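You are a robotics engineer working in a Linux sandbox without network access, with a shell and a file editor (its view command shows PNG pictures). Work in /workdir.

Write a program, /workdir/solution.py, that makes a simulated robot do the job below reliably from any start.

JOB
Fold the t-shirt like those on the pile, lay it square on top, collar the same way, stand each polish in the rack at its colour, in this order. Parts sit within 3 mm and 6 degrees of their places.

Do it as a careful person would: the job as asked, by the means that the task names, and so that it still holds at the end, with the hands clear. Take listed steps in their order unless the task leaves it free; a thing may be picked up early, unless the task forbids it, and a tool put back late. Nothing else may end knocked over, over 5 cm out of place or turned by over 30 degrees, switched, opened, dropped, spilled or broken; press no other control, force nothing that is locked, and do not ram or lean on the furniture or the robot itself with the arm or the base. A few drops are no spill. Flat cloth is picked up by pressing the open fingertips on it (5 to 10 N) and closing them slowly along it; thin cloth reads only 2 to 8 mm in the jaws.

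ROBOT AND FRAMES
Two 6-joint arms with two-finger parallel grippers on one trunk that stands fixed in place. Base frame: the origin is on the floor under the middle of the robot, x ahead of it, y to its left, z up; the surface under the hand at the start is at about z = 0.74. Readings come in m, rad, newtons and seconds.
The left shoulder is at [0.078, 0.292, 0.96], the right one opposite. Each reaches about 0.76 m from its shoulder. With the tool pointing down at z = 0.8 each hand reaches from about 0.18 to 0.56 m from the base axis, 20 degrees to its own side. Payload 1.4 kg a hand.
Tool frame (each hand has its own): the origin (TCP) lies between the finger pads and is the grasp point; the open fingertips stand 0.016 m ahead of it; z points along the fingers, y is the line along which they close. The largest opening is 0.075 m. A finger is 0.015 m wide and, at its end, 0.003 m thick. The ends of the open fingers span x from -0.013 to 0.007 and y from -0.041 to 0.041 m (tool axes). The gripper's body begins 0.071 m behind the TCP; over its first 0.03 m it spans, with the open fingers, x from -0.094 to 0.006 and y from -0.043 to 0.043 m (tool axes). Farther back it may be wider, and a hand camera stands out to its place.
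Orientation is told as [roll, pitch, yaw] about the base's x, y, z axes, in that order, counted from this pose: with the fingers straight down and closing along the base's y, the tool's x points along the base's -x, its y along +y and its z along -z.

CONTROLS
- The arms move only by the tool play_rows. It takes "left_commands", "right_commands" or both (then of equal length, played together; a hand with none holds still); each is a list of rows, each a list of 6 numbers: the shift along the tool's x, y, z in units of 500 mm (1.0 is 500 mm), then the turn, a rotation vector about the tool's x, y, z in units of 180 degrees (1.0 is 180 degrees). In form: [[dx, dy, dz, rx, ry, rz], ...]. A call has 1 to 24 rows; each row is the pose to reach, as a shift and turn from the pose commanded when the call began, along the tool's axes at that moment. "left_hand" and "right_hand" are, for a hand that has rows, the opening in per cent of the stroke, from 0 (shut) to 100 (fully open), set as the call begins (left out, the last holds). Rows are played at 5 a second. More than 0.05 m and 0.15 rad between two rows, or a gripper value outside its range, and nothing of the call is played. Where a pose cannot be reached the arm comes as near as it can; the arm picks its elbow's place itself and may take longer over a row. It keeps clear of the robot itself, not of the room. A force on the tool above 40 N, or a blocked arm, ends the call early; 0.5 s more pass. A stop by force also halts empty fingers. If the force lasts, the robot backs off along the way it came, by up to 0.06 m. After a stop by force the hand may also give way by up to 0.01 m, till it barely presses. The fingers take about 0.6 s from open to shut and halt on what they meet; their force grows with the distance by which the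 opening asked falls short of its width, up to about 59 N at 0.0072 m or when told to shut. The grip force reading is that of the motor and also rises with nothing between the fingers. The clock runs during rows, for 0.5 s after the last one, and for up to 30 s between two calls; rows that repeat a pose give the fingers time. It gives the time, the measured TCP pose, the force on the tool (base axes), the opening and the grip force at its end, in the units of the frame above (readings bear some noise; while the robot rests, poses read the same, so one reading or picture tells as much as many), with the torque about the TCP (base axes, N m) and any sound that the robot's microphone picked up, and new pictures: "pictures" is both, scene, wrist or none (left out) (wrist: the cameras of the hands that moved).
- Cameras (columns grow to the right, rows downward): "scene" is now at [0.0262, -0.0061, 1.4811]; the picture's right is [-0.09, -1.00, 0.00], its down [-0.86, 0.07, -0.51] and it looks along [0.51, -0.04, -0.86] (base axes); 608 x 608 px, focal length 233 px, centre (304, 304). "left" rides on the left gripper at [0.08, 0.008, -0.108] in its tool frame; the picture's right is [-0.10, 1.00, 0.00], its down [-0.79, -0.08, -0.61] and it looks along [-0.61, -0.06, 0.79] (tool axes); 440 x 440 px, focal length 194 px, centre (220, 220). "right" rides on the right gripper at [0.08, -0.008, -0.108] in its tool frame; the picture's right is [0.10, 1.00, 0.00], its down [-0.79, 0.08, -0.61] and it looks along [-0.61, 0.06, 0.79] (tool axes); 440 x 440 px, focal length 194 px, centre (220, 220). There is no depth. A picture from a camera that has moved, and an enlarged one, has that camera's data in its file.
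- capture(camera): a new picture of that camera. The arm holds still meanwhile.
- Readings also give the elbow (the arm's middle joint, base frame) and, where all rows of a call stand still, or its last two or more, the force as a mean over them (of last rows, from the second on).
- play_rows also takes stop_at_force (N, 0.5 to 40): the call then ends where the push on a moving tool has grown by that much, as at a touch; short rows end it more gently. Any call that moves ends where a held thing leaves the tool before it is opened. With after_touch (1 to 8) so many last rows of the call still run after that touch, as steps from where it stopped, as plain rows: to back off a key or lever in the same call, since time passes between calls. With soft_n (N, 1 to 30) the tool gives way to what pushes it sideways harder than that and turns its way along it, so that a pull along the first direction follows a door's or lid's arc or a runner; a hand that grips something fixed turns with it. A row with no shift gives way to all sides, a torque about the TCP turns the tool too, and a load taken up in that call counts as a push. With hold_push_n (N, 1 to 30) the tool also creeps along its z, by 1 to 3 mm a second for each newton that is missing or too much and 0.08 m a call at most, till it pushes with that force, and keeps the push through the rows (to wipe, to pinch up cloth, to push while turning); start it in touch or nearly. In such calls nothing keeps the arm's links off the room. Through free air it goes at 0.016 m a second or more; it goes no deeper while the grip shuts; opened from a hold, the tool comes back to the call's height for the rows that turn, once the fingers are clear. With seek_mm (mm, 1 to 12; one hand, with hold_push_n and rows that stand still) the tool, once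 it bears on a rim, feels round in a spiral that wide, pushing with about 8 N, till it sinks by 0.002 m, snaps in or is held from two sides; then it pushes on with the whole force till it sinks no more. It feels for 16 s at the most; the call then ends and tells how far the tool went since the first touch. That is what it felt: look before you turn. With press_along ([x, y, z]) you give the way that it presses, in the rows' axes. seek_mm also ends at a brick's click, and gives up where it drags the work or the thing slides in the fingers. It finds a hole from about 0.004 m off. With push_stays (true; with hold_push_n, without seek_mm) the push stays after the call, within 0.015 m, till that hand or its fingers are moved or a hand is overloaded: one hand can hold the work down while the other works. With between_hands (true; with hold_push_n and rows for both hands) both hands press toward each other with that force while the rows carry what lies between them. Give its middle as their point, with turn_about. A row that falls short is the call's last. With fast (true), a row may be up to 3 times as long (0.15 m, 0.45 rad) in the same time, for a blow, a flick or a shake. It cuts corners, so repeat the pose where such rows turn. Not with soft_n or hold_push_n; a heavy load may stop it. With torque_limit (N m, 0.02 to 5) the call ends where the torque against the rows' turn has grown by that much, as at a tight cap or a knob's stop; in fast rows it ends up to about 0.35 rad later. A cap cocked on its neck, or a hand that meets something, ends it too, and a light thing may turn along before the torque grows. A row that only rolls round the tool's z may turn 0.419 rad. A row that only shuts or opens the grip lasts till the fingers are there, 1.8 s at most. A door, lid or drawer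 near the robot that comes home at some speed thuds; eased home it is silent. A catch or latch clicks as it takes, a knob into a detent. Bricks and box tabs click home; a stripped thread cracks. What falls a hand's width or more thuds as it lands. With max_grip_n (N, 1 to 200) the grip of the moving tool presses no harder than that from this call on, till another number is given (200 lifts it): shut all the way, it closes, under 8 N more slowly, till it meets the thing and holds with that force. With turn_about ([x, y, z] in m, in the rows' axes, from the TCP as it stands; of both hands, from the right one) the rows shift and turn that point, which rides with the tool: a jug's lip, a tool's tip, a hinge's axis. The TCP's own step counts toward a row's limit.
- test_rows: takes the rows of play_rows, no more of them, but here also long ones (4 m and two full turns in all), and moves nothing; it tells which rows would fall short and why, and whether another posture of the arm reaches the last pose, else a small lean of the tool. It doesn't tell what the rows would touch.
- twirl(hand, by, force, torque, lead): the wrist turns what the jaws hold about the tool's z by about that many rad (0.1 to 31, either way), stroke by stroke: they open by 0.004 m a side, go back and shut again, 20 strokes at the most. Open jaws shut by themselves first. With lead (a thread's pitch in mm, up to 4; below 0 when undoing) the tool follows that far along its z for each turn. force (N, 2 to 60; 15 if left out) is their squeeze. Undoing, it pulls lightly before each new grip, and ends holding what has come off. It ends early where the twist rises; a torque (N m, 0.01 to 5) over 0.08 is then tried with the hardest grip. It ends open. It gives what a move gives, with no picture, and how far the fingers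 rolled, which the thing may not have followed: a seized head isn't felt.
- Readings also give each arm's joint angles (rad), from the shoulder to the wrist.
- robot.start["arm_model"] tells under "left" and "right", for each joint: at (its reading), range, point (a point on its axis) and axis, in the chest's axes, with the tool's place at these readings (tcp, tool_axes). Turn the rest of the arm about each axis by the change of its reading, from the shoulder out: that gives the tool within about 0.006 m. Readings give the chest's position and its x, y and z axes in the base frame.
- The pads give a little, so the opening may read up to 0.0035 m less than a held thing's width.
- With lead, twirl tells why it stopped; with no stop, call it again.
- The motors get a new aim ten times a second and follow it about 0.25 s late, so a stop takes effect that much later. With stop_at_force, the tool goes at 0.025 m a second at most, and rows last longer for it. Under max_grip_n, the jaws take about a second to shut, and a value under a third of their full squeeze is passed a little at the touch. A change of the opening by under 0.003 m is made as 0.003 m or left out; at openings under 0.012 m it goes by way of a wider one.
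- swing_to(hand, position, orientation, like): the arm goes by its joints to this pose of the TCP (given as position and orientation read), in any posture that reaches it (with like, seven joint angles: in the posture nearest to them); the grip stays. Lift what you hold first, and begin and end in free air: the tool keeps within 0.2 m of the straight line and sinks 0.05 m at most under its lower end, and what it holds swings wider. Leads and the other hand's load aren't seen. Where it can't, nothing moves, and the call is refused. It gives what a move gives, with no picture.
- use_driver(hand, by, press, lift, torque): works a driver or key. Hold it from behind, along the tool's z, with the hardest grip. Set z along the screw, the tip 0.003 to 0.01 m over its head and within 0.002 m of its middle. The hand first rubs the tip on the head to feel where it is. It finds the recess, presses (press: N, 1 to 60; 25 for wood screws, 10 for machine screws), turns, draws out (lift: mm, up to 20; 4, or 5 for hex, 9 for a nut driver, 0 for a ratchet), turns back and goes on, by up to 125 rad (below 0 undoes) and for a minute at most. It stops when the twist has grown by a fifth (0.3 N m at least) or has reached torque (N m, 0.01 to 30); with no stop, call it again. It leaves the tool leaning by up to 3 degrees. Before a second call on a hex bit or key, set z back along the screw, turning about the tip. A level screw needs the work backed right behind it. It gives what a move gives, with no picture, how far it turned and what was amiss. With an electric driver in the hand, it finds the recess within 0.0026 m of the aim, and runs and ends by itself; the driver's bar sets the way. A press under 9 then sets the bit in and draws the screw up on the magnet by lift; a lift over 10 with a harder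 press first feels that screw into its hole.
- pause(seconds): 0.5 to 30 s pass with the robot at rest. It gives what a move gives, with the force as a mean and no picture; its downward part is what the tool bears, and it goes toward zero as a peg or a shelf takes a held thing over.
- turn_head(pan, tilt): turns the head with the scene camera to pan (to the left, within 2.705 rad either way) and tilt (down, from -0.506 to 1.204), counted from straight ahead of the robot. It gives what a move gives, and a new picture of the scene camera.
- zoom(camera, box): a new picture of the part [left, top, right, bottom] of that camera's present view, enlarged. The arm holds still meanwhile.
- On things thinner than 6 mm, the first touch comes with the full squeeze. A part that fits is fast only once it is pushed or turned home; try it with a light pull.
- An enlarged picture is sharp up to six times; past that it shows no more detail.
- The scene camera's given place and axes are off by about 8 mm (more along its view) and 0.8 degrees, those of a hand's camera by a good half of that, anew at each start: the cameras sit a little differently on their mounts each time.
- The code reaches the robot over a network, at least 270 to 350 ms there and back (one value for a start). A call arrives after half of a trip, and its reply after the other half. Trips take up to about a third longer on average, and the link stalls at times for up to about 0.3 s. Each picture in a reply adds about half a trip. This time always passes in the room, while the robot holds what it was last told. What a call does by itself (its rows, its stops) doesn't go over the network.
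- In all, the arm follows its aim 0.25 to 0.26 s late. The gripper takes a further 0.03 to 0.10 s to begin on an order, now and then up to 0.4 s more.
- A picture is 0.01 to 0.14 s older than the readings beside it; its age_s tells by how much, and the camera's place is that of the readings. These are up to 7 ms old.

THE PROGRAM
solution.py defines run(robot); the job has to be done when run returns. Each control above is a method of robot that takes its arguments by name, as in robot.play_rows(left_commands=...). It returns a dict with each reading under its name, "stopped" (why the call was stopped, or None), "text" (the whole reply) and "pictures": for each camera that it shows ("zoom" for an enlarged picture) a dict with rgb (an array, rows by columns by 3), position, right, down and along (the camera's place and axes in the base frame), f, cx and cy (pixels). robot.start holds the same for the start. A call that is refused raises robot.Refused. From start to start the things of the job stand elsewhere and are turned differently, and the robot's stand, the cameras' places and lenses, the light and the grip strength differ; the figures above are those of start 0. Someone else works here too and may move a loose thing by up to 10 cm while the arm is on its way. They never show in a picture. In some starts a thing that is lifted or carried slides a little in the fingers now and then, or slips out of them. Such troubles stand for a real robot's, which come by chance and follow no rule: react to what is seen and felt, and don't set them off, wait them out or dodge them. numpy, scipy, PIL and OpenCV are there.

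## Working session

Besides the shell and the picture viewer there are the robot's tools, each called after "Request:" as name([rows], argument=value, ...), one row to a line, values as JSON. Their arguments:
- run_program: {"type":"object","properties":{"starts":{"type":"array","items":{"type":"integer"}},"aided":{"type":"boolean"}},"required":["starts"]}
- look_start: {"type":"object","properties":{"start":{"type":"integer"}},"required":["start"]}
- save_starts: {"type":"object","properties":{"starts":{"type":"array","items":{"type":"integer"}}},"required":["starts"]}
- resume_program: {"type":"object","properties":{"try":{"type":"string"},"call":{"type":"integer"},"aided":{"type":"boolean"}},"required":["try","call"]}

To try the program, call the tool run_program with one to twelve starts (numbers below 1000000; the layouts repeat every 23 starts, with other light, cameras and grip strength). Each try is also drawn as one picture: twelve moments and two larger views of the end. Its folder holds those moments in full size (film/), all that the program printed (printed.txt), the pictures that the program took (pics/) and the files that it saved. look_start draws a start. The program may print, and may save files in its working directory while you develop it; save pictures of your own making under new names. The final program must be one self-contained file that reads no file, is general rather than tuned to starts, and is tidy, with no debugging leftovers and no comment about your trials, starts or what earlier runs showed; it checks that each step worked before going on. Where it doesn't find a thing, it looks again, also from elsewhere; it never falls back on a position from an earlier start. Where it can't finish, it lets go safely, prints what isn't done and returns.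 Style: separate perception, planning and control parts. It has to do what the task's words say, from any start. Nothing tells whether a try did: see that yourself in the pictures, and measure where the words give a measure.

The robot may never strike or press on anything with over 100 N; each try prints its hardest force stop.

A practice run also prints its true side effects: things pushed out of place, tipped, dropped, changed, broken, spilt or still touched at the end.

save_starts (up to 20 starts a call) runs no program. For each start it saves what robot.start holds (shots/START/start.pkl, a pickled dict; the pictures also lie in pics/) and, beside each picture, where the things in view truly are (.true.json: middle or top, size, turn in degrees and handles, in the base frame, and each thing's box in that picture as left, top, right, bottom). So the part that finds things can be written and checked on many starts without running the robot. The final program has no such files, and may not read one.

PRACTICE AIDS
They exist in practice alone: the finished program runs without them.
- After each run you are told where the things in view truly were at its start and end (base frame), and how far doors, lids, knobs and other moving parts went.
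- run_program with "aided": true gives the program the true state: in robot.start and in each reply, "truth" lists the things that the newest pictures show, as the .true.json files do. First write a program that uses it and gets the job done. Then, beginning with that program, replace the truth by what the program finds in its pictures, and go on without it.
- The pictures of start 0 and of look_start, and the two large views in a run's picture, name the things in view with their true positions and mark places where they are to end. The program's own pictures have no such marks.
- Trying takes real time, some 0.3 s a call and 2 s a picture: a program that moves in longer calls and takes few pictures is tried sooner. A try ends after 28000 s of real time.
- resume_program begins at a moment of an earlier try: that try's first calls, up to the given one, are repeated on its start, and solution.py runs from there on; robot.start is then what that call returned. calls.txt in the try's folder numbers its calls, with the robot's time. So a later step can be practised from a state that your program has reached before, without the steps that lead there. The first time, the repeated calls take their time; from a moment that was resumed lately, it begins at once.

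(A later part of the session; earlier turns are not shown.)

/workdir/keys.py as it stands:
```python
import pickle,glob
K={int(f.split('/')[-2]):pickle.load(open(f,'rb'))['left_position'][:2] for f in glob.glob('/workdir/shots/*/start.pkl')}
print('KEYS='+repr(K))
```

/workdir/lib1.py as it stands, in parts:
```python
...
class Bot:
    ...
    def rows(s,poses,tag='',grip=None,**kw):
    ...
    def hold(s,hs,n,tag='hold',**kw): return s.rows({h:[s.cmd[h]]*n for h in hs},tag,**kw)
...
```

```bash
cd /workdir; cat f7.py; cat mk.sh; cat fake.py
```

```text
CLEAR={'left':auto('left',[0.36,0.50,0.93],lo=10),'right':auto('right',[0.16,-0.64,0.93],lo=5)}
SIDES=[(0,0.122,0.1075),(90,0.1075,0.122),(180,0.122,0.1075),(-90,0.1075,0.122)]
def wrap(a): return (a+180)%360-180
def lean_ok(h,p,R,dmax=0.5):
    best=None
    for e in np.arange(0,100,1.):
        Q=Rot.from_rotvec(np.r_[unit(plane(h,p)-90),0]*np.radians(e)).as_matrix()@R
        if okpose(h,p,Q,dmax): return p,Q
        D=joints(h,p,Q)[0]
        if best is None or D<best[0]: best=(D,Q)
    print('UNREACH',h,p,best[0]); return p,best[1]
def go(b,L,tag,**kw): return b.move({h:[w[h] for w in L] for h in L[0]},tag,**kw)
# ---- pile pushing
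def along(C,ps,arc,t):
    k,th,l=arc; a=ps+SIDES[k][0]
    f=t if abs(th)<1e-3 else np.sin(np.radians(th*t/2))/np.sin(np.radians(th/2))
    return C+l*f*unit(a+th*t/2),ps+th*t
def stance(A,a,o):
    t,flip,s=o
    R=Rot.from_rotvec(np.r_[unit(a),0]*np.radians(s)).as_matrix()@att(a,t,a+flip)
    back=0.007+0.025*np.tan(np.radians(max(0,-t))) if flip else 0.013
    return np.r_[A-back*unit(a),0.752+0.002*(not flip)+0.003*(s!=0)],R
OPTS=[(t,180,s) for t in (5,0,-6,-12,-18,-25,-32) for s in (0,-7,7)]+[(t,0,s) for t in (28,22,15) for s in (0,-7,7)]
def ocost(o,loaded): return (max(0,-o[0])*0.003+0.005*(o[0]<1) if o[1] else (28-o[0])*0.004)*(2 if loaded else 1)+abs(o[2])*0.003
CACHE={}
def feasible(A,a):
    key=(round(A[0]/0.015),round(A[1]/0.015),round(wrap(a)/6))
    if key not in CACHE:
        ok=set()
        for o in OPTS:
            if abs(wrap(a+o[1]-plane('right',A)))>135: continue
            p,R=stance(np.array(key[:2])*0.015,key[2]*6,o)
            if okpose('right',p,R,0.5) and joints('right',p,R)[0]>0.215: ok.add(o)
        CACHE[key]=ok
    return CACHE[key]
def contacts(C,ps,arc,n):
    k,th,l=arc; f,d,half=SIDES[k]; e=np.clip(-0.0067*2*np.sin(np.radians(th/2))/max(l,1e-3),-(half-0.058),half-0.058); pts=[]
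    for t in np.r_[0,np.linspace(0,1,n+1)]:
        c,q=along(C,ps,arc,t); a=q+f
        pts.append((c-(d+(0.03 if not pts else 0))*unit(a)+e*unit(a+90),a))
    return pts
def twoarcs(C,ps,G,pg,step):
    dth=wrap(pg-ps); d=G-C; t1=np.arange(-90,90.1,step); t2=dth-t1; out=[]
    for k1 in range(4):
        for k2 in range(4):
            a1,a2=np.radians(ps+SIDES[k1][0]+t1/2),np.radians(ps+t1+SIDES[k2][0]+t2/2); det=np.sin(a2-a1)+1e-9
            l1=(d[0]*np.sin(a2)-d[1]*np.cos(a2))/det; l2=(d[1]*np.cos(a1)-d[0]*np.sin(a1))/det
            ok=(abs(t2)<90)&(abs(det)>0.1)&(l1*11>=2*abs(np.sin(np.radians(t1/2))))&(l2*11>=2*abs(np.sin(np.radians(t2/2))))&(l1+l2<0.45)
            out+=[[(k1,t1[i],l1[i]),(k2,t2[i],l2[i])] for i in np.flatnonzero(ok)]
    return out
def onearc(C,ps,G,pg,tol,tola):
    out=[]
    for k in range(4):
        for th in wrap(pg-ps)+np.linspace(-0.6,0.6,7)*tola:
            v=unit(ps+SIDES[k][0]+th/2); l=max((G-C)@v,2*abs(np.sin(np.radians(th/2)))/11,0.002)
            if np.linalg.norm(C+l*v-G)<0.7*tol: out.append([(k,th,l)])
    return out
def pushplan(C,ps,G,pg,tol,tola,loaded):
    cands=onearc(C,ps,G,pg,tol,tola)+twoarcs(C,ps,G,pg,1.5); best=None
    cands+=[[a]+r for a in [(k,th,l) for k in range(4) for th,l in ((0,0.04),(0,0.08),(-20,0.04),(20,0.04),(-20,0.08),(20,0.08),(-35,0.06),(35,0.06))] for r in twoarcs(*along(C,ps,a,1),G,pg,5)]
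    base=lambda p:sum(l+0.06+0.0006*abs(th) for k,th,l in p)
    for p in sorted(cands,key=base):
        if best and base(p)>best[0]: break
        c,q,tot,first=C,ps,base(p),None
        for arc in p:
            c2,q2=along(c,q,arc,1)
            if c2[0]<0.34 or c2[1]<-0.64: break
            tot+=4*max(0,c2[1]-max(G[1],C[1]))
            if best and tot>best[0]: break
            ok=set.intersection(*[feasible(*x) for x in contacts(c,q,arc,2)])
            if not ok: break
            o=min(ok,key=lambda o:ocost(o,loaded)); tot+=ocost(o,loaded); first=first or o; c,q=c2,q2
        else:
            if best is None or tot<best[0]: best=(tot,p,first)
    if best:
        arc=best[1][0]
        return best[0],best[1],[stance(*x,best[2]) for x in contacts(C,ps,arc,int(max(arc[2]/0.02,abs(arc[1])/6,1))+1)],best[2]
def pile(b):
    b.look((0.42,-0.45,0.76),0.4)
    T=sorted([t for t in b.seen if 'folded' in t['name']],key=lambda t:t['centre'][2])
    print('PILE',[(t['centre'],t['yaw']+90) for t in T])
    return np.array(T[-1]['centre'][:2]),T[-1]['yaw']+90
def shove(b,G,pg,tol,tola,loaded,most=4):
    h='right'; G=np.array(G)
    for i in range(most+1):
        C,ps=pile(b)
        if type(b.r).__name__=='Fake': C,ps=b.fp=getattr(b,'fp',(C,ps))
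        if (np.linalg.norm(C-G)<tol and abs(wrap(ps-pg))<tola) or i==most: break
        r=pushplan(C,ps,G,pg,tol,tola,loaded)
        if r is None: print('NOPLAN'); break
        print('PLAN',[(k,round(float(t)),round(float(l),3)) for k,t,l in r[1]],'->',along(C,ps,r[1][0],1),'tool',r[3]); W=r[2]; b.fp=along(C,ps,r[1][0],1)
        travel(b,{h:lean_ok(h,W[0][0]+[0,0,0.1],W[0][1],0.505)},'above',grip={h:75},then={h:[(W[0][0]+[0,0,0.02],W[0][1]),W[0]]})
        b.move({h:W[1:]+[W[-1]]},'push',step=0.02,turn=0.11)
        p,R=b.cmd[h]; v=-np.r_[unit(b.fp[1]+SIDES[r[1][0][0]][0]),0]
        b.move({h:[(p+0.03*v+[0,0,0.003],R),lean_ok(h,p+0.035*v+[0,0,0.11],R)]},'off',step=0.04)
    return C,ps
# ---- folding
def halffold(b,x0,c,Cs,a,ins,sm,T,w=50,tl=28):
    A={'left':np.array([x0+sm,c+0.182-ins[0]]),'right':np.array([x0+sm,c-0.182+ins[1]])}; yw={'left':-90,'right':90}
    Rs={'left':auto('left',np.r_[A['left'],0.77],-90,az=-90)[1],'right':auto('right',np.r_[A['right'],0.77],90,az=90,lo=8)[1]}
    travel(b,{h:(np.r_[A[h],0.81],Rs[h]) for h in H},'above',grip={h:w for h in H},then={h:[(np.r_[A[h],0.765],Rs[h]),(np.r_[A[h],0.74],Rs[h])] for h in H})
    d={h:squeeze(b,h) for h in H}
    b.move({h:[(b.cmd[h][0]-0.07*d[h],None)] for h in H},'up'); rsz(b,H)
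    off={h:A[h][1]-c+(0.002 if h=='left' else -0.002) for h in H}
    def two(M,z,ps,t=0):
        return {h:lean_ok(h,np.r_[M+off[h]*unit(ps+90),TZ+z],att(ps,t,ps+yw[h]),0.49) for h in H}
    u=unit(a); F=Cs-0.122*u; M0=np.array([x0+sm,c]); M1=F+(sm-0.005)*u
    L=[two(M0+(M1-M0)*t,0.03+(T-0.03)*t,a*t*t) for t in np.linspace(0.1,1,10)]
    go(b,L+L[-1:],'lift',step=0.04,turn=0.14)
    L=[two(M1+(F-M1)*t,0.012+(T-0.012)*(1-t),a,tl) for t in np.linspace(0.1,1,10)]
    go(b,L,'lay',step=0.04,turn=0.14)
    b.move({h:[b.cmd[h]]*2+[(b.cmd[h][0]-0.04*b.cmd[h][1][:,2],None),lean_ok(h,b.cmd[h][0]-0.06*b.cmd[h][1][:,2]+[0,0,0.08],b.cmd[h][1])] for h in H},'away',step=0.045,grip={h:26 for h in H})
def halfpose(b,near,a,name):
    P=blob(snap(b,name,0.748),near,0.748); t=[t for t in b.seen if t['name']=='green t-shirt'][0]
    for k in range(3):
        u,n=unit(a),unit(a+90); s,o=P@u,P@n; oc=near@n; B=np.arange(-0.08,0.121,0.01)
        e=[s[np.abs(o-oc-q)<0.005].min() for q in B]; a-=np.degrees(np.arctan(np.polyfit(B,e,1)[0]))
    u,n=unit(a),unit(a+90); s,o=P@u,P@n; s0=np.median([s[np.abs(o-near@n-q)<0.005].min() for q in B])
    k=(s-s0<0.025)&(o>near@n-0.2); oL=o[k].max(); N=np.array(t['neck'][:2])
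    print('HALF ang',a,'fold',s0*u+(oL-0.182)*n,'width',oL-o[k].min(),'neck along',N@u-s0,'neck side',N@n-oL+0.182,'len',s[np.abs(o-oL+0.08)<0.01].max()-s0)
    return a,s0*u+(oL-0.182)*n,N
def sidefold(b,a,F,N,P,ps,z0,W,wl,wr,dn,df,lyaw,tl,taut=0.004,T=0.39):
    u,n=unit(a),unit(a+90); A={'left':F+dn*u+0.1075*n,'right':N-(0.012+df)*u+0.1075*n}
    yw={'left':a+lyaw,'right':plane('right',A['right'])-10}
    Rs={h:auto(h,np.r_[A[h],0.77],yw[h],az=yw[h],lo=36 if h=='left' else 0,dmax=0.505)[1] for h in H}
    travel(b,{h:(np.r_[A[h]-0.05*Rs[h][:2,2],0.795],Rs[h]) for h in H},'above',grip={'left':wl,'right':wr},then={h:[(np.r_[A[h],0.77],Rs[h]),(np.r_[A[h],0.745],Rs[h])] for h in H})
    d={h:squeeze(b,h,pics='wrist') for h in ('right','left')}
    b.move({h:[(b.cmd[h][0]-0.06*d[h]-np.r_[0.02*u,0],None)] for h in H},'up'); rsz(b,H)
    D=np.linalg.norm(A['right']-A['left'])+taut-(wl/2000 if lyaw<-45 else 0); s0=-0.122+dn
    yl=lyaw; yr=yw['right']-a
    def two(M,z,q,t=0,k=1,lo=0):
        y={'left':yl*(1-0.67*k),'right':yr}
        return {h:lean_ok(h,np.r_[M+s*unit(q),z],Rot.from_rotvec(np.r_[unit(q+180),0]*np.radians(t)).as_matrix()@att(q+y[h],lo if h=='left' else 0),0.49 if z>z0+0.1 else 0.5) for h,s in (('left',0),('right',D))}
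    U,Nn=unit(ps),unit(ps+90); M0=A['left']; M1=P+s0*U+(-W/2+T-W)*Nn; q0=ang(A['right']-A['left'])
    L=[two(M0+(M1-M0)*t**1.3,0.77+(z0+T+0.01-0.77)*min(1,1.1*t),q0+(ps-q0)*t**1.3,0,t,36) for t in np.linspace(1/12,1,12)]
    go(b,L+L[-1:],'lift',step=0.045,turn=0.14); b.look((0.45,-0.35,0.9),0.55)
    L=[]
    for t in np.r_[np.linspace(-7/8,0,8),np.linspace(0.1,1,10)]:
        e=0.005*np.sin(np.pi*max(t,0))
        o,z=(-W/2-(T-W)*t,W+0.005-(T-W-0.005)*t) if t<0 else (-W/2+W*t+e,W+0.005-(W-0.012)*t+e)
        L.append(two(P+s0*U+o*Nn,z0+z,ps,tl*max(t,0),1,36))
    go(b,L,'lay',step=0.035,turn=0.14)
    b.move({h:[b.cmd[h]]*2+[(b.cmd[h][0]-0.04*b.cmd[h][1][:,2]+[0,0,0.005],None),lean_ok(h,b.cmd[h][0]-0.07*b.cmd[h][1][:,2]+[0,0,0.06],b.cmd[h][1])] for h in H},'away',step=0.045,grip={h:30 for h in H})
def run(robot):
    S=[0,23,46,69,92,115,138,161,47,70,93,116]
    V=variant(robot,S); print('V',V); rng=np.random.default_rng(V)
    b=Bot(robot); fk=type(robot).__name__=='Fake'
    t=b.truth()[0]; c=t['centre'][1]; x0=t['own_corners'][0][0]
    b.last=robot.turn_head(pan=-0.3,tilt=1.0); b.cam=b.last['pictures']['scene']
    travel(b,CLEAR,'clear')
    P=blob(b.look(),[0.5,c],0.743); b.off=np.array([x0+0.262,c])-P.mean(0); print('off',b.off)
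    sm=[0.245,0.255,0.265][V%3]; T=sm+[0.015,0.035][V//3%2]; a=-15; ins=[(0.035,0.035),(0.05,0.05)][V//6]; print('{',sm,T,ins)
    Cs=np.array([0.53,c-0.015])
    halffold(b,x0,c,Cs,a,ins,sm,T); travel(b,CLEAR,'clear')
    if fk: a,F,N=a,Cs-0.122*unit(a),Cs+0.117*unit(a)
    else: a,F,N=halfpose(b,Cs,a,'a_half')
    h='right'; u,n=unit(a),unit(a+90)
    for i,(s,o) in enumerate([(0.18,0.11),(0.18,-0.11),(0.05,0.0),(0.18,0.0),(0.05,0.115),(0.05,-0.115)]):
        force=[4,6,9,13][(V+i)%4]; w=[35,52,70][(V//4+i)%3]; mode=int(rng.integers(2)); lo=[0,32][int(rng.integers(2))]
        A=F+s*u+o*n; R=auto(h,np.r_[A,0.77],lo=lo,dmax=0.505)[1]
        travel(b,{h:(np.r_[A-0.05*R[:2,2],0.795],R)},'above',grip={h:w},max_grip_n=200,then={h:[(np.r_[A,0.765],R),(np.r_[A,0.745],R)]})
        d=-UP-0.75*np.r_[R[:2,2],0]; d=R.T@d/np.linalg.norm(d); kw=dict(hold_push_n=force,press_along=[float(v) for v in d])
        z=b.hold([h],6,'press',**kw); Fz=z[h+'_ft_force']
        if mode: b.hold([h],1,'slow',grip={h:0},max_grip_n=7,**kw); r=b.hold([h],1,'pinch',grip={h:0},max_grip_n=200)
        else: r=b.hold([h],1,'pinch',grip={h:0},**kw)
        print('TRIAL',V,i,force,w,mode,round(np.degrees(np.arccos(-R[2,2]))),round(1000*r[h+'_finger_gap'],1),Fz[2])
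        rsz(b,[h]); b.rows({h:[(b.cmd[h][0]+[0,0,0.002],R)]},'sync') if 0 else None
        b.cmd[h]=(b.cmd[h][0],R); b.move({h:[(b.cmd[h][0]-0.075*(R@d),R)]},'up',grip={h:60},step=0.04); rsz(b,[h])
    travel(b,{h:CLEAR[h]},'clear'); snap(b,'b_after',0.748)
#!/bin/bash
cd /workdir; (cat ${LIB:-lib1.py}; python3 keys.py; cat "$@") > solution.py; python3 -m py_compile solution.py; date
"""kinematic dry run of solution.py: checks row limits and reach"""
import numpy as np, pickle, sys, os, importlib, traceback
from scipy.spatial.transform import Rotation as Rot
import lib1 as L, surv
class Fake:
    class Refused(Exception): pass
    def __init__(s,start):
        s.start=pickle.load(open(f'/workdir/shots/{start}/start.pkl','rb')); s.sv=surv.load()[start%23]
        s.start['truth']=s.sv[0]['truth']
        s.p={h:(np.array(s.start[h+'_position']),L.rpy2R(s.start[h+'_orientation'])) for h in L.H}; s.t=0; s.gap={h:0.075 for h in L.H}
    def rep(s,**k):
        d={'clock':s.t,'stopped':None,'text':'clock','truth':s.sv[0]['truth'],'pictures':{}}
        for h in L.H:
            p,R=s.p[h]; d[h+'_position']=p; d[h+'_orientation']=Rot.from_matrix(R@L.R0).as_euler('xyz'); d[h+'_ft_force']=[0,0,0]; d[h+'_finger_gap']=max(0.004,s.gap[h]); d[h+'_finger_force']=0
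        d.update(k); return d
    def turn_head(s,**k): return s.rep(pictures=s.sv[0]['pictures'])
    def zoom(s,**k): return s.rep(pictures={'zoom':s.sv[0]['pictures']['scene']})
    def play_rows(s,**k):
        for h in L.H:
            if h+'_commands' not in k: continue
            p0,Q=s.p[h]; prev=(p0,Q); n=len(k[h+'_commands']); assert 1<=n<=24
            if h+'_hand' in k: s.gap[h]=k[h+'_hand']*0.00075
            bad=[]
            for r in k[h+'_commands']:
                p=p0+Q@np.array(r[:3])*0.5; R=Q@Rot.from_rotvec(np.array(r[3:])*np.pi).as_matrix(); m=3 if k.get('fast') else 1
                assert np.linalg.norm(p-prev[0])<=0.05*m and Rot.from_matrix(R@prev[1].T).magnitude()<=0.15*m,'row too long'
                tp=p+L.TIP*R[:,2]; D,a,q1,q3,q4,q5,q6=j=L.joints(h,tp,R); cam=p+R@[0.08,0,-0.108]
                if D>0.513 or abs(q4)>1.5 or abs(q6)>2.04 or abs(q5)>1.5 or D<0.2 or cam[2]<0.765: bad.append((np.round(tp,3),np.round(j,2),round(cam[2],3)))
                prev=(p,R)
            if bad: print('  t',round(s.t,1),h,len(bad),bad[-1])
            s.p[h]=prev
        s.t+=n*0.2+0.9; return s.rep()
if __name__=='__main__':
    os.chdir('/tmp'); sys.path.insert(0,'/workdir'); import solution
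    for st in map(int,sys.argv[1:]):
        open('log.txt','w'); f=Fake(st); print('start',st)
        if hasattr(solution,'strip'):
            x0=f.start['truth'][0]['own_corners'][0][0]
            solution.strip=lambda b,M,phi,n:(phi,M+0.1075*L.unit(phi+90),M-0.1075*L.unit(phi+90))
            solution.packet=lambda b,near,psi,n:(psi,near,near)
        try: solution.run(f)
        except Exception: traceback.print_exc()
        print('  time',round(f.t),[l for l in open('log.txt') if 'UNREACH' in l][:3]); print(*[l for l in open('log.txt') if 'PLAN' in l])
```

```bash
cd /workdir; python3 - <<'E'
s=open('f7.py').read()
s=s.replace("z=b.hold([h],6,'press',**kw)","nr=[6,14][int(rng.integers(2))]; z=b.hold([h],nr,'press',**kw)")
s=s.replace("round(1000*r[h+'_finger_gap'],1),Fz[2])","round(1000*r[h+'_finger_gap'],1),Fz[2],nr,r[h+'_ft_force'][2])")
s=s.replace("; b.rows({h:[(b.cmd[h][0]+[0,0,0.002],R)]},'sync') if 0 else None","")
open('f7.py','w').write(s)
E
./mk.sh f7.py; python3 fake.py 0 47 | tail -20
```

```text
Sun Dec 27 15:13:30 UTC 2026
start 0
  t 16.2 left 1 (array([ 0.509, -0.01 ,  0.808]), array([ 0.51, -0.58,  1.25,  0.46,  1.24, -0.28, -0.97]), np.float64(0.899))
  t 44.2 right 1 (array([ 0.64 , -0.053,  0.817]), array([ 0.52,  0.4 ,  1.38,  0.24,  0.96,  0.  , -0.  ]), np.float64(0.879))
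  t 45.5 right 2 (array([ 0.622, -0.136,  0.806]), array([ 0.52,  0.28,  1.32,  0.36,  1.06,  0.  , -0.  ]), np.float64(0.888))
  t 51.2 right 1 (array([ 0.562, -0.276,  0.822]), array([ 0.52,  0.05,  1.34,  0.24,  1.48,  0.  , -0.  ]), np.float64(0.938))
  time 92 []

start 47
  t 43.0 right 2 (array([ 0.637, -0.054,  0.818]), array([ 0.54,  0.4 ,  1.37,  0.24,  1.04, -0.  , -0.  ]), np.float64(0.89))
  t 44.3 right 4 (array([ 0.591, -0.211,  0.801]), array([ 0.52,  0.17,  1.31,  0.38,  1.23, -0.  , -0.  ]), np.float64(0.904))
  t 51.1 right 1 (array([ 0.562, -0.276,  0.822]), array([ 0.52,  0.05,  1.34,  0.24,  1.48,  0.  , -0.  ]), np.float64(0.938))
  t 68.1 right 1 (array([ 0.6  , -0.167,  0.821]), array([ 0.53,  0.24,  1.34,  0.24,  1.3 , -0.  , -0.  ]), np.float64(0.92))
  t 69.4 right 2 (array([ 0.558, -0.105,  0.811]), array([ 0.52,  0.37,  1.32,  0.32,  1.29, -0.  , -0.  ]), np.float64(0.915))
  t 76.0 right 1 (array([ 0.497, -0.021,  0.822]), array([ 0.52,  0.57,  1.34,  0.24,  1.43, -0.  , -0.  ]), np.float64(0.933))
  time 88 []
```

Request:
run_program(starts=[0,23,46,69,92,115,138,161,47,70,93,116], aided=true)

```text
start 0: the program ran to its end; ended at 120 s after 44 calls; force stops 0; side effects: none; picture: runs/020_start0/film.png
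truly, at the start (base frame, m): green t-shirt middle [0.524, -0.14, 0.742], its own corners (two of the hem, then the upper outer ends) [[0.264, 0.042, 0.742], [0.264, -0.322, 0.743], [0.651, -0.415, 0.743], [0.651, 0.134, 0.743]], the middle of its top edge [0.748, -0.14, 0.742], 100% lying open; party rack middle [0.665, 0.279, 0.75], turned -38.0 degrees; party polish middle [0.597, 0.154, 0.766], turned -81.0 degrees; party polish middle [0.514, 0.343, 0.766], turned 145.0 degrees; party polish middle [0.514, 0.15, 0.766], turned -52.0 degrees; party polish middle [0.415, 0.123, 0.766], turned -143.0 degrees; party polish middle [0.452, 0.228, 0.766], turned 179.0 degrees
truly, at the end (base frame, m): green t-shirt middle [0.488, -0.074, 0.753], its own corners (two of the hem, then the upper outer ends) [[0.559, 0.03, 0.744], [0.572, -0.16, 0.742], [0.518, -0.29, 0.753], [0.545, 0.06, 0.741]], the middle of its top edge [0.551, -0.077, 0.751], 39% lying open; party rack middle [0.665, 0.279, 0.75], turned -38.0 degrees; party polish middle [0.597, 0.154, 0.766], turned -81.0 degrees; party polish middle [0.514, 0.343, 0.766], turned 145.0 degrees; party polish middle [0.514, 0.15, 0.766], turned -52.0 degrees; party polish middle [0.415, 0.123, 0.766], turned -143.0 degrees; party polish middle [0.452, 0.228, 0.766], turned 179.0 degrees; folded green t-shirt middle [0.472, -0.57, 0.771], turned -85.0 degrees; folded green t-shirt middle [0.473, -0.563, 0.75], turned -87.0 degrees

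start 23: the program ran to its end; ended at 111 s after 43 calls; force stops 0; side effects: none; picture: runs/020_start23/film.png
truly, at the start (base frame, m): green t-shirt middle [0.524, -0.14, 0.742], its own corners (two of the hem, then the upper outer ends) [[0.264, 0.042, 0.742], [0.264, -0.322, 0.743], [0.651, -0.414, 0.743], [0.651, 0.134, 0.743]], the middle of its top edge [0.748, -0.14, 0.742], 100% lying open; party rack middle [0.665, 0.279, 0.75], turned -38.0 degrees; party polish middle [0.597, 0.154, 0.766], turned -81.0 degrees; party polish middle [0.514, 0.343, 0.766], turned 145.0 degrees; party polish middle [0.514, 0.15, 0.766], turned -52.0 degrees; party polish middle [0.415, 0.123, 0.766], turned -143.0 degrees; party polish middle [0.452, 0.228, 0.766], turned 179.0 degrees
truly, at the end (base frame, m): green t-shirt middle [0.54, -0.129, 0.749], its own corners (two of the hem, then the upper outer ends) [[0.645, 0.011, 0.742], [0.592, -0.297, 0.742], [0.465, -0.353, 0.741], [0.581, 0.036, 0.741]], the middle of its top edge [0.648, -0.16, 0.759], 47% lying open; party rack middle [0.665, 0.279, 0.75], turned -38.0 degrees; party polish middle [0.597, 0.154, 0.766], turned -81.0 degrees; party polish middle [0.514, 0.343, 0.766], turned 145.0 degrees; party polish middle [0.514, 0.15, 0.766], turned -52.0 degrees; party polish middle [0.415, 0.123, 0.766], turned -143.0 degrees; party polish middle [0.452, 0.228, 0.766], turned 179.0 degrees; folded green t-shirt middle [0.472, -0.57, 0.771], turned -85.0 degrees; folded green t-shirt middle [0.473, -0.563, 0.75], turned -87.0 degrees

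start 46: the program ran to its end; ended at 116 s after 43 calls; force stops 0; side effects: none; picture: runs/020_start46/film.png
truly, at the start (base frame, m): green t-shirt middle [0.524, -0.14, 0.742], its own corners (two of the hem, then the upper outer ends) [[0.264, 0.042, 0.742], [0.264, -0.322, 0.743], [0.651, -0.415, 0.743], [0.651, 0.134, 0.743]], the middle of its top edge [0.748, -0.14, 0.742], 100% lying open; party rack middle [0.665, 0.279, 0.75], turned -38.0 degrees; party polish middle [0.597, 0.154, 0.766], turned -81.0 degrees; party polish middle [0.514, 0.343, 0.766], turned 145.0 degrees; party polish middle [0.514, 0.15, 0.766], turned -52.0 degrees; party polish middle [0.415, 0.123, 0.766], turned -143.0 degrees; party polish middle [0.452, 0.228, 0.766], turned 179.0 degrees
truly, at the end (base frame, m): green t-shirt middle [0.519, -0.144, 0.749], its own corners (two of the hem, then the upper outer ends) [[0.607, -0.014, 0.742], [0.597, -0.309, 0.742], [0.447, -0.332, 0.741], [0.539, 0.032, 0.741]], the middle of its top edge [0.638, -0.173, 0.744], 47% lying open; party rack middle [0.665, 0.279, 0.75], turned -38.0 degrees; party polish middle [0.597, 0.154, 0.766], turned -81.0 degrees; party polish middle [0.514, 0.343, 0.766], turned 145.0 degrees; party polish middle [0.514, 0.15, 0.766], turned -52.0 degrees; party polish middle [0.415, 0.123, 0.766], turned -143.0 degrees; party polish middle [0.452, 0.228, 0.766], turned 179.0 degrees; folded green t-shirt middle [0.472, -0.57, 0.771], turned -85.0 degrees; folded green t-shirt middle [0.473, -0.563, 0.75], turned -87.0 degrees

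start 69: the program ran to its end; ended at 118 s after 44 calls; force stops 0; side effects: none; picture: runs/020_start69/film.png
truly, at the start (base frame, m): green t-shirt middle [0.524, -0.14, 0.742], its own corners (two of the hem, then the upper outer ends) [[0.264, 0.042, 0.742], [0.264, -0.322, 0.743], [0.651, -0.415, 0.743], [0.651, 0.134, 0.743]], the middle of its top edge [0.748, -0.14, 0.742], 100% lying open; party rack middle [0.665, 0.279, 0.75], turned -38.0 degrees; party polish middle [0.597, 0.154, 0.766], turned -81.0 degrees; party polish middle [0.514, 0.343, 0.766], turned 145.0 degrees; party polish middle [0.514, 0.15, 0.766], turned -52.0 degrees; party polish middle [0.415, 0.123, 0.766], turned -143.0 degrees; party polish middle [0.452, 0.228, 0.766], turned 179.0 degrees
truly, at the end (base frame, m): green t-shirt middle [0.522, -0.123, 0.748], its own corners (two of the hem, then the upper outer ends) [[0.599, 0.016, 0.742], [0.59, -0.298, 0.744], [0.463, -0.325, 0.741], [0.562, 0.052, 0.741]], the middle of its top edge [0.649, -0.15, 0.745], 46% lying open; party rack middle [0.665, 0.279, 0.75], turned -38.0 degrees; party polish middle [0.597, 0.154, 0.766], turned -81.0 degrees; party polish middle [0.514, 0.343, 0.766], turned 145.0 degrees; party polish middle [0.514, 0.15, 0.766], turned -52.0 degrees; party polish middle [0.415, 0.123, 0.766], turned -143.0 degrees; party polish middle [0.452, 0.228, 0.766], turned 179.0 degrees; folded green t-shirt middle [0.472, -0.57, 0.771], turned -85.0 degrees; folded green t-shirt middle [0.473, -0.563, 0.75], turned -87.0 degrees

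start 92: the program ran to its end; ended at 127 s after 46 calls; force stops 0; side effects: none; picture: runs/020_start92/film.png
truly, at the start (base frame, m): green t-shirt middle [0.524, -0.14, 0.742], its own corners (two of the hem, then the upper outer ends) [[0.264, 0.042, 0.742], [0.264, -0.322, 0.743], [0.651, -0.415, 0.743], [0.651, 0.134, 0.743]], the middle of its top edge [0.748, -0.14, 0.742], 100% lying open; party rack middle [0.665, 0.279, 0.75], turned -38.0 degrees; party polish middle [0.597, 0.154, 0.766], turned -81.0 degrees; party polish middle [0.514, 0.343, 0.766], turned 145.0 degrees; party polish middle [0.514, 0.15, 0.766], turned -52.0 degrees; party polish middle [0.415, 0.123, 0.766], turned -143.0 degrees; party polish middle [0.452, 0.228, 0.766], turned 179.0 degrees
truly, at the end (base frame, m): green t-shirt middle [0.544, -0.146, 0.75], its own corners (two of the hem, then the upper outer ends) [[0.59, -0.045, 0.741], [0.611, -0.287, 0.742], [0.507, -0.336, 0.741], [0.588, 0.008, 0.741]], the middle of its top edge [0.657, -0.169, 0.759], 44% lying open; party rack middle [0.665, 0.279, 0.75], turned -38.0 degrees; party polish middle [0.597, 0.154, 0.766], turned -81.0 degrees; party polish middle [0.514, 0.343, 0.766], turned 145.0 degrees; party polish middle [0.514, 0.15, 0.766], turned -52.0 degrees; party polish middle [0.415, 0.123, 0.766], turned -143.0 degrees; party polish middle [0.452, 0.228, 0.766], turned 179.0 degrees; folded green t-shirt middle [0.472, -0.57, 0.771], turned -85.0 degrees; folded green t-shirt middle [0.473, -0.563, 0.75], turned -87.0 degrees

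start 115: the program ran to its end; ended at 120 s after 45 calls; force stops 0; side effects: none; picture: runs/020_start115/film.png
truly, at the start (base frame, m): green t-shirt middle [0.524, -0.14, 0.742], its own corners (two of the hem, then the upper outer ends) [[0.264, 0.042, 0.742], [0.264, -0.322, 0.743], [0.651, -0.415, 0.743], [0.651, 0.134, 0.743]], the middle of its top edge [0.748, -0.14, 0.742], 100% lying open; party rack middle [0.665, 0.279, 0.75], turned -38.0 degrees; party polish middle [0.597, 0.154, 0.766], turned -81.0 degrees; party polish middle [0.514, 0.343, 0.766], turned 145.0 degrees; party polish middle [0.514, 0.15, 0.766], turned -52.0 degrees; party polish middle [0.415, 0.123, 0.766], turned -143.0 degrees; party polish middle [0.452, 0.228, 0.766], turned 179.0 degrees
truly, at the end (base frame, m): green t-shirt middle [0.493, -0.142, 0.748], its own corners (two of the hem, then the upper outer ends) [[0.62, 0.022, 0.75], [0.582, -0.316, 0.742], [0.451, -0.315, 0.741], [0.526, 0.028, 0.741]], the middle of its top edge [0.604, -0.157, 0.747], 47% lying open; party rack middle [0.665, 0.279, 0.75], turned -38.0 degrees; party polish middle [0.597, 0.154, 0.766], turned -81.0 degrees; party polish middle [0.514, 0.343, 0.766], turned 145.0 degrees; party polish middle [0.514, 0.15, 0.766], turned -52.0 degrees; party polish middle [0.415, 0.123, 0.766], turned -143.0 degrees; party polish middle [0.452, 0.228, 0.766], turned 179.0 degrees; folded green t-shirt middle [0.472, -0.57, 0.771], turned -85.0 degrees; folded green t-shirt middle [0.473, -0.563, 0.75], turned -87.0 degrees

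start 138: the program crashed; ended at 73 s after 26 calls; force stops 0; side effects: party tee is still touched; picture: runs/020_start138/film.png
truly, at the start (base frame, m): green t-shirt middle [0.524, -0.14, 0.742], its own corners (two of the hem, then the upper outer ends) [[0.264, 0.042, 0.742], [0.264, -0.322, 0.743], [0.651, -0.415, 0.743], [0.651, 0.134, 0.743]], the middle of its top edge [0.748, -0.14, 0.742], 100% lying open; party rack middle [0.665, 0.279, 0.75], turned -38.0 degrees; party polish middle [0.597, 0.154, 0.766], turned -81.0 degrees; party polish middle [0.514, 0.343, 0.766], turned 145.0 degrees; party polish middle [0.514, 0.15, 0.766], turned -52.0 degrees; party polish middle [0.415, 0.123, 0.766], turned -143.0 degrees; party polish middle [0.452, 0.228, 0.766], turned 179.0 degrees
truly, at the end (base frame, m): green t-shirt middle [0.537, -0.141, 0.749], its own corners (two of the hem, then the upper outer ends) [[0.604, 0.006, 0.742], [0.588, -0.303, 0.744], [0.5, -0.318, 0.741], [0.582, 0.0, 0.741]], the middle of its top edge [0.661, -0.165, 0.743], 45% lying open; party rack middle [0.665, 0.279, 0.75], turned -38.0 degrees; party polish middle [0.597, 0.154, 0.766], turned -81.0 degrees; party polish middle [0.514, 0.343, 0.766], turned 145.0 degrees; party polish middle [0.514, 0.15, 0.766], turned -52.0 degrees; party polish middle [0.415, 0.123, 0.766], turned -143.0 degrees; party polish middle [0.452, 0.228, 0.766], turned 179.0 degrees; folded green t-shirt middle [0.473, -0.563, 0.75], turned -87.0 degrees; folded green t-shirt middle [0.472, -0.57, 0.771], turned -85.0 degrees
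solution.py:326: RuntimeWarning: invalid value encountered in arccos
  print('TRIAL',V,i,force,w,mode,round(np.degrees(np.arccos(-R[2,2]))),round(1000*r[h+'_finger_gap'],1),Fz[2],nr,r[h+'_ft_force'][2])
Traceback (most recent call last):
  File "solution.py", line 326, in run
    print('TRIAL',V,i,force,w,mode,round(np.degrees(np.arccos(-R[2,2]))),round(1000*r[h+'_finger_gap'],1),Fz[2],nr,r[h+'_ft_force'][2])
                                   ~~~~~^^^^^^^^^^^^^^^^^^^^^^^^^^^^^^^^
ValueError: cannot convert float NaN to integer

start 161: the program ran to its end; ended at 123 s after 46 calls; force stops 0; side effects: none; picture: runs/020_start161/film.png
truly, at the start (base frame, m): green t-shirt middle [0.524, -0.14, 0.742], its own corners (two of the hem, then the upper outer ends) [[0.264, 0.042, 0.742], [0.264, -0.322, 0.743], [0.651, -0.414, 0.743], [0.651, 0.134, 0.743]], the middle of its top edge [0.748, -0.14, 0.742], 100% lying open; party rack middle [0.665, 0.279, 0.75], turned -38.0 degrees; party polish middle [0.597, 0.154, 0.766], turned -81.0 degrees; party polish middle [0.514, 0.343, 0.766], turned 145.0 degrees; party polish middle [0.514, 0.15, 0.766], turned -52.0 degrees; party polish middle [0.415, 0.123, 0.766], turned -143.0 degrees; party polish middle [0.452, 0.228, 0.766], turned 179.0 degrees
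truly, at the end (base frame, m): green t-shirt middle [0.488, -0.241, 0.75], its own corners (two of the hem, then the upper outer ends) [[0.651, -0.265, 0.742], [0.525, -0.394, 0.744], [0.398, -0.362, 0.741], [0.627, -0.16, 0.741]], the middle of its top edge [0.507, -0.336, 0.754], 40% lying open; party rack middle [0.665, 0.279, 0.75], turned -38.0 degrees; party polish middle [0.597, 0.154, 0.766], turned -81.0 degrees; party polish middle [0.514, 0.343, 0.766], turned 145.0 degrees; party polish middle [0.514, 0.15, 0.766], turned -52.0 degrees; party polish middle [0.415, 0.123, 0.766], turned -143.0 degrees; party polish middle [0.452, 0.228, 0.766], turned 179.0 degrees; folded green t-shirt middle [0.472, -0.57, 0.771], turned -85.0 degrees; folded green t-shirt middle [0.473, -0.563, 0.75], turned -87.0 degrees

start 47: the program ran to its end; ended at 120 s after 46 calls; force stops 0; side effects: none; picture: runs/020_start47/film.png
truly, at the start (base frame, m): green t-shirt middle [0.474, -0.14, 0.742], its own corners (two of the hem, then the upper outer ends) [[0.214, 0.042, 0.742], [0.214, -0.322, 0.743], [0.601, -0.415, 0.743], [0.601, 0.134, 0.743]], the middle of its top edge [0.698, -0.14, 0.742], 100% lying open; party rack middle [0.635, 0.263, 0.75], turned -119.0 degrees; party polish middle [0.43, 0.134, 0.766], turned -119.0 degrees; party polish middle [0.46, 0.405, 0.766], turned -133.0 degrees; party polish middle [0.395, 0.313, 0.766], turned 53.0 degrees; party polish middle [0.4, 0.182, 0.766], turned -104.0 degrees; party polish middle [0.423, 0.23, 0.766], turned 84.0 degrees
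truly, at the end (base frame, m): green t-shirt middle [0.525, -0.095, 0.75], its own corners (two of the hem, then the upper outer ends) [[0.708, -0.007, 0.742], [0.612, -0.26, 0.747], [0.493, -0.306, 0.741], [0.573, 0.037, 0.741]], the middle of its top edge [0.601, -0.077, 0.762], 44% lying open; party rack middle [0.635, 0.263, 0.75], turned -119.0 degrees; party polish middle [0.43, 0.134, 0.766], turned -119.0 degrees; party polish middle [0.46, 0.405, 0.766], turned -133.0 degrees; party polish middle [0.395, 0.313, 0.766], turned 53.0 degrees; party polish middle [0.4, 0.182, 0.766], turned -104.0 degrees; party polish middle [0.423, 0.23, 0.766], turned 84.0 degrees; folded green t-shirt middle [0.425, -0.569, 0.771], turned -102.0 degrees; folded green t-shirt middle [0.423, -0.569, 0.75], turned -105.0 degrees

start 70: the program ran to its end; ended at 118 s after 44 calls; force stops 0; side effects: none; picture: runs/020_start70/film.png
truly, at the start (base frame, m): green t-shirt middle [0.474, -0.14, 0.742], its own corners (two of the hem, then the upper outer ends) [[0.214, 0.042, 0.742], [0.214, -0.322, 0.743], [0.601, -0.415, 0.743], [0.601, 0.134, 0.743]], the middle of its top edge [0.698, -0.14, 0.742], 100% lying open; party rack middle [0.635, 0.263, 0.75], turned -119.0 degrees; party polish middle [0.43, 0.134, 0.766], turned -119.0 degrees; party polish middle [0.46, 0.405, 0.766], turned -133.0 degrees; party polish middle [0.395, 0.313, 0.766], turned 53.0 degrees; party polish middle [0.4, 0.182, 0.766], turned -104.0 degrees; party polish middle [0.423, 0.23, 0.766], turned 84.0 degrees
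truly, at the end (base frame, m): green t-shirt middle [0.545, -0.152, 0.75], its own corners (two of the hem, then the upper outer ends) [[0.616, -0.018, 0.741], [0.591, -0.312, 0.741], [0.513, -0.318, 0.741], [0.604, 0.009, 0.741]], the middle of its top edge [0.655, -0.189, 0.756], 45% lying open; party rack middle [0.635, 0.263, 0.75], turned -119.0 degrees; party polish middle [0.43, 0.134, 0.766], turned -119.0 degrees; party polish middle [0.46, 0.405, 0.766], turned -133.0 degrees; party polish middle [0.395, 0.313, 0.766], turned 53.0 degrees; party polish middle [0.4, 0.182, 0.766], turned -104.0 degrees; party polish middle [0.423, 0.23, 0.766], turned 84.0 degrees; folded green t-shirt middle [0.425, -0.569, 0.771], turned -102.0 degrees; folded green t-shirt middle [0.423, -0.569, 0.75], turned -105.0 degrees

start 93: the program ran to its end; ended at 121 s after 44 calls; force stops 0; side effects: none; picture: runs/020_start93/film.png
truly, at the start (base frame, m): green t-shirt middle [0.474, -0.14, 0.742], its own corners (two of the hem, then the upper outer ends) [[0.214, 0.042, 0.742], [0.214, -0.322, 0.743], [0.601, -0.415, 0.743], [0.601, 0.134, 0.743]], the middle of its top edge [0.698, -0.14, 0.742], 100% lying open; party rack middle [0.635, 0.263, 0.75], turned -119.0 degrees; party polish middle [0.43, 0.134, 0.766], turned -119.0 degrees; party polish middle [0.46, 0.405, 0.766], turned -133.0 degrees; party polish middle [0.395, 0.313, 0.766], turned 53.0 degrees; party polish middle [0.4, 0.182, 0.766], turned -104.0 degrees; party polish middle [0.423, 0.23, 0.766], turned 84.0 degrees
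truly, at the end (base frame, m): green t-shirt middle [0.496, -0.13, 0.752], its own corners (two of the hem, then the upper outer ends) [[0.653, -0.131, 0.742], [0.498, -0.26, 0.744], [0.432, -0.292, 0.751], [0.654, -0.105, 0.748]], the middle of its top edge [0.568, -0.19, 0.749], 36% lying open; party rack middle [0.635, 0.263, 0.75], turned -119.0 degrees; party polish middle [0.43, 0.134, 0.766], turned -119.0 degrees; party polish middle [0.46, 0.405, 0.766], turned -133.0 degrees; party polish middle [0.395, 0.313, 0.766], turned 53.0 degrees; party polish middle [0.4, 0.182, 0.766], turned -104.0 degrees; party polish middle [0.423, 0.23, 0.766], turned 84.0 degrees; folded green t-shirt middle [0.425, -0.569, 0.771], turned -102.0 degrees; folded green t-shirt middle [0.423, -0.569, 0.75], turned -105.0 degrees

start 116: the program ran to its end; ended at 113 s after 43 calls; force stops 0; side effects: none; picture: runs/020_start116/film.png
truly, at the start (base frame, m): green t-shirt middle [0.474, -0.14, 0.742], its own corners (two of the hem, then the upper outer ends) [[0.214, 0.042, 0.742], [0.214, -0.322, 0.743], [0.601, -0.415, 0.743], [0.601, 0.134, 0.743]], the middle of its top edge [0.698, -0.14, 0.742], 100% lying open; party rack middle [0.635, 0.263, 0.75], turned -119.0 degrees; party polish middle [0.43, 0.134, 0.766], turned -119.0 degrees; party polish middle [0.46, 0.405, 0.766], turned -133.0 degrees; party polish middle [0.395, 0.313, 0.766], turned 53.0 degrees; party polish middle [0.4, 0.182, 0.766], turned -104.0 degrees; party polish middle [0.423, 0.23, 0.766], turned 84.0 degrees
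truly, at the end (base frame, m): green t-shirt middle [0.515, -0.197, 0.751], its own corners (two of the hem, then the upper outer ends) [[0.659, -0.211, 0.742], [0.558, -0.351, 0.742], [0.429, -0.335, 0.741], [0.628, -0.094, 0.741]], the middle of its top edge [0.559, -0.256, 0.758], 39% lying open; party rack middle [0.635, 0.263, 0.75], turned -119.0 degrees; party polish middle [0.43, 0.134, 0.766], turned -119.0 degrees; party polish middle [0.46, 0.405, 0.766], turned -133.0 degrees; party polish middle [0.395, 0.313, 0.766], turned 53.0 degrees; party polish middle [0.4, 0.182, 0.766], turned -104.0 degrees; party polish middle [0.423, 0.23, 0.766], turned 84.0 degrees; folded green t-shirt middle [0.425, -0.569, 0.771], turned -102.0 degrees; folded green t-shirt middle [0.423, -0.569, 0.75], turned -105.0 degrees
```

```bash
cd /workdir; grep -h TRIAL runs/020_*/log.txt | sort -k4,4n -k5,5n | awk '{print}' ; for d in 0 23 46 69 92 115 138 161 47 70 93 116; do echo $d $(grep -h '^{\|HALF' runs/020_start$d/log.txt); done; cat grid.py
```

```text
TRIAL 0 0 4 35 1 32 2.2 5.2 14 8.0
TRIAL 1 3 4 35 0 32 2.1 3.4 6 6.1
TRIAL 11 1 4 35 0 32 1.0 7.0 14 6.4
TRIAL 7 5 4 35 1 0 2.0 6.4 14 8.1
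TRIAL 8 4 4 35 1 13 0.0 7.7 6 6.8
TRIAL 0 4 4 52 1 32 8.2 6.9 14 6.7
TRIAL 10 2 4 52 1 0 5.0 5.4 14 7.6
TRIAL 11 5 4 52 0 32 5.1 8.9 14 7.3
TRIAL 3 1 4 52 0 4 6.8 6.2 14 7.3
TRIAL 4 0 4 52 1 32 3.2 7.1 14 8.2
TRIAL 5 3 4 52 0 14 4.6 4.0 6 7.4
TRIAL 2 2 4 70 0 0 6.6 4.5 6 7.5
TRIAL 3 5 4 70 0 32 6.1 7.5 14 8.0
TRIAL 4 4 4 70 1 32 7.9 6.1 14 7.6
TRIAL 7 1 4 70 1 32 7.2 7.2 14 7.9
TRIAL 8 0 4 70 1 33 4.3 2.7 6 5.8
TRIAL 9 3 4 70 1 32 6.5 5.0 14 7.5
TRIAL 1 0 6 35 0 32 2.7 6.3 14 9.1
TRIAL 2 3 6 35 1 32 2.7 6.4 14 8.7
TRIAL 4 5 6 35 0 32 5.6 9.2 14 10.5
TRIAL 7 2 6 35 1 0 6.4 2.3 6 7.4
TRIAL 8 1 6 35 1 7 6.5 2.8 6 9.5
TRIAL 9 4 6 35 1 32 4.2 4.9 14 8.3
TRIAL 0 1 6 52 0 3 6.5 2.0 6 8.4
TRIAL 1 4 6 52 0 32 4.2 5.4 6 8.9
TRIAL 11 2 6 52 1 0 3.5 3.4 6 9.9
TRIAL 5 0 6 52 1 32 2.2 3.5 6 8.6
TRIAL 8 5 6 52 0 0 5.2 5.2 6 6.7
TRIAL 0 5 6 70 1 32 3.1 8.8 14 8.9
TRIAL 10 3 6 70 1 13 6.9 4.2 6 8.0
TRIAL 3 2 6 70 1 32 8.5 6.9 6 9.3
TRIAL 4 1 6 70 1 32 5.0 7.3 14 8.9
TRIAL 5 4 6 70 1 7 6.5 4.7 6 8.8
TRIAL 9 0 6 70 0 32 4.6 6.0 14 9.7
TRIAL 10 4 9 35 0 32 2.6 6.8 6 8.4
TRIAL 2 0 9 35 1 26 2.3 2.1 6 9.7
TRIAL 3 3 9 35 0 13 2.2 6.1 6 8.7
TRIAL 4 2 9 35 1 0 2.5 4.4 6 11.0
TRIAL 5 5 9 35 0 0 2.5 7.1 6 10.2
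TRIAL 9 1 9 35 0 1 3.8 8.3 14 10.7
TRIAL 1 1 9 52 1 7 6.6 5.4 6 11.2
TRIAL 2 4 9 52 1 6 4.3 9.9 14 11.3
TRIAL 6 0 9 52 0 32 4.8 7.7 14 9.6
TRIAL 7 3 9 52 0 14 6.8 8.8 14 11.6
TRIAL 8 2 9 52 1 32 6.1 11.7 14 10.9
TRIAL 9 5 9 52 1 0 4.6 5.9 6 10.1
TRIAL 0 2 9 70 0 0 5.3 6.2 6 11.8
TRIAL 1 5 9 70 0 32 6.9 10.1 14 12.7
TRIAL 10 0 9 70 1 32 7.9 3.7 6 10.8
TRIAL 11 3 9 70 0 14 8.0 9.5 14 10.9
TRIAL 5 1 9 70 1 4 5.1 9.9 14 11.4
TRIAL 0 3 13 35 1 32 3.1 9.9 14 12.9
TRIAL 10 1 13 35 0 32 3.3 11.6 14 15.6
TRIAL 11 4 13 35 1 8 0.0 12.1 14 12.6
TRIAL 3 0 13 35 1 26 2.9 8.3 6 13.0
TRIAL 5 2 13 35 1 0 2.1 12.9 14 14.0
TRIAL 10 5 13 52 1 0 5.6 9.9 6 15.9
TRIAL 2 1 13 52 0 5 4.3 12.9 14 13.8
TRIAL 3 4 13 52 1 6 3.9 6.6 6 14.6
TRIAL 4 3 13 52 1 16 6.1 8.0 6 12.2
TRIAL 7 0 13 52 1 32 6.0 9.5 14 13.4
TRIAL 9 2 13 52 1 32 8.7 12.6 14 14.1
TRIAL 1 2 13 70 1 32 5.7 12.0 6 13.8
TRIAL 11 0 13 70 0 28 5.1 9.2 14 13.5
TRIAL 2 5 13 70 0 32 7.0 11.9 6 14.2
TRIAL 6 1 13 70 0 32 4.8 7.0 6 12.6
TRIAL 7 4 13 70 1 5 0.0 8.2 6 6.6
TRIAL 8 3 13 70 1 18 6.8 8.3 6 15.4
0 { 0.245 0.26 (0.035, 0.035) HALF ang -16.251325945427006 fold [ 0.4066 -0.1291] width 0.3525011579949184 neck along 0.23141713969173794 neck side 0.0008667159834450933 len 0.23347127545096824
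23 { 0.255 0.27 (0.035, 0.035) HALF ang -13.385381051963408 fold [ 0.4158 -0.1275] width 0.3806460865103553 neck along 0.20839807479478722 neck side -0.006447000748288023 len 0.22068632780308073
46 { 0.265 0.28 (0.035, 0.035) HALF ang -14.423958267227809 fold [ 0.4079 -0.1368] width 0.36891285767701454 neck along 0.21820878495465512 neck side -0.0008960137622093245 len 0.23127823015281712
69 { 0.245 0.28 (0.035, 0.035) HALF ang -12.572190029784272 fold [ 0.3999 -0.1219] width 0.3553280460036573 neck along 0.230277539659622 neck side -0.0030447955292151885 len 0.23622537470410893
92 { 0.255 0.29000000000000004 (0.035, 0.035) HALF ang -9.470794698428108 fold [ 0.4122 -0.1375] width 0.37556944592769503 neck along 0.207318801751268 neck side -0.01656689298956604 len 0.21404310330483972
115 { 0.265 0.30000000000000004 (0.035, 0.035) HALF ang -13.164645929395261 fold [ 0.4021 -0.1167] width 0.3901181824414272 neck along 0.19893907526160193 neck side -0.012348001645191398 len 0.2103581285389018
138 { 0.245 0.26 (0.05, 0.05) HALF ang -14.03130263413274 fold [ 0.4114 -0.1341] width 0.3430661697559362 neck along 0.2247117446186105 neck side 0.00675076733260957 len 0.22811460535652656
161 { 0.255 0.27 (0.05, 0.05) HALF ang -9.90400654682365 fold [ 0.3992 -0.1212] width 0.36174161870575205 neck along 0.2148133709571594 neck side -0.02217363130793168 len 0.22987944938519572
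47 { 0.265 0.28 (0.05, 0.05) HALF ang -17.5669228485625 fold [ 0.4257 -0.1043] width 0.3685858394245612 neck along 0.1957968020297538 neck side -0.011152192784083026 len 0.23333490985371774
70 { 0.245 0.28 (0.05, 0.05) HALF ang -21.575684593913326 fold [ 0.4124 -0.1283] width 0.35457481503281374 neck along 0.20832611440064908 neck side 0.010620126615650177 len 0.2137801929710652
93 { 0.255 0.29000000000000004 (0.05, 0.05) HALF ang -15.149153744244293 fold [ 0.3995 -0.1178] width 0.3606025178609908 neck along 0.2309451302416176 neck side 0.0022591349243615277 len 0.24909105034572837
116 { 0.265 0.30000000000000004 (0.05, 0.05) HALF ang -15.068071278043766 fold [ 0.4062 -0.118 ] width 0.3573149689001581 neck along 0.20974286960319488 neck side 0.008874883625178215 len 0.2435586861010317
import sys,cv2,numpy as np
# grid.py run name x0 x1 y0 y1 cols scale starts...
run,name=sys.argv[1:3]; x0,x1,y0,y1=map(float,sys.argv[3:7]); cols=int(sys.argv[7]); sc=float(sys.argv[8]); ims=[]
for s in sys.argv[9:]:
    im=cv2.imread(f'runs/{run}_start{s}/{name}.png')
    if im is None: im=np.zeros((500,667,3),np.uint8)
    im=im[int((0.85-x1)/0.0015):int((0.85-x0)/0.0015),int((0.2-y1)/0.0015):int((0.2-y0)/0.0015)]
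    im=cv2.resize(im,None,fx=sc,fy=sc,interpolation=cv2.INTER_AREA); cv2.putText(im,s,(3,16),0,0.55,(0,0,255),2); ims.append(im)
while len(ims)%cols: ims.append(ims[0]*0)
cv2.imwrite('m.png',np.vstack([np.hstack(ims[i:i+cols]) for i in range(0,len(ims),cols)]))
```

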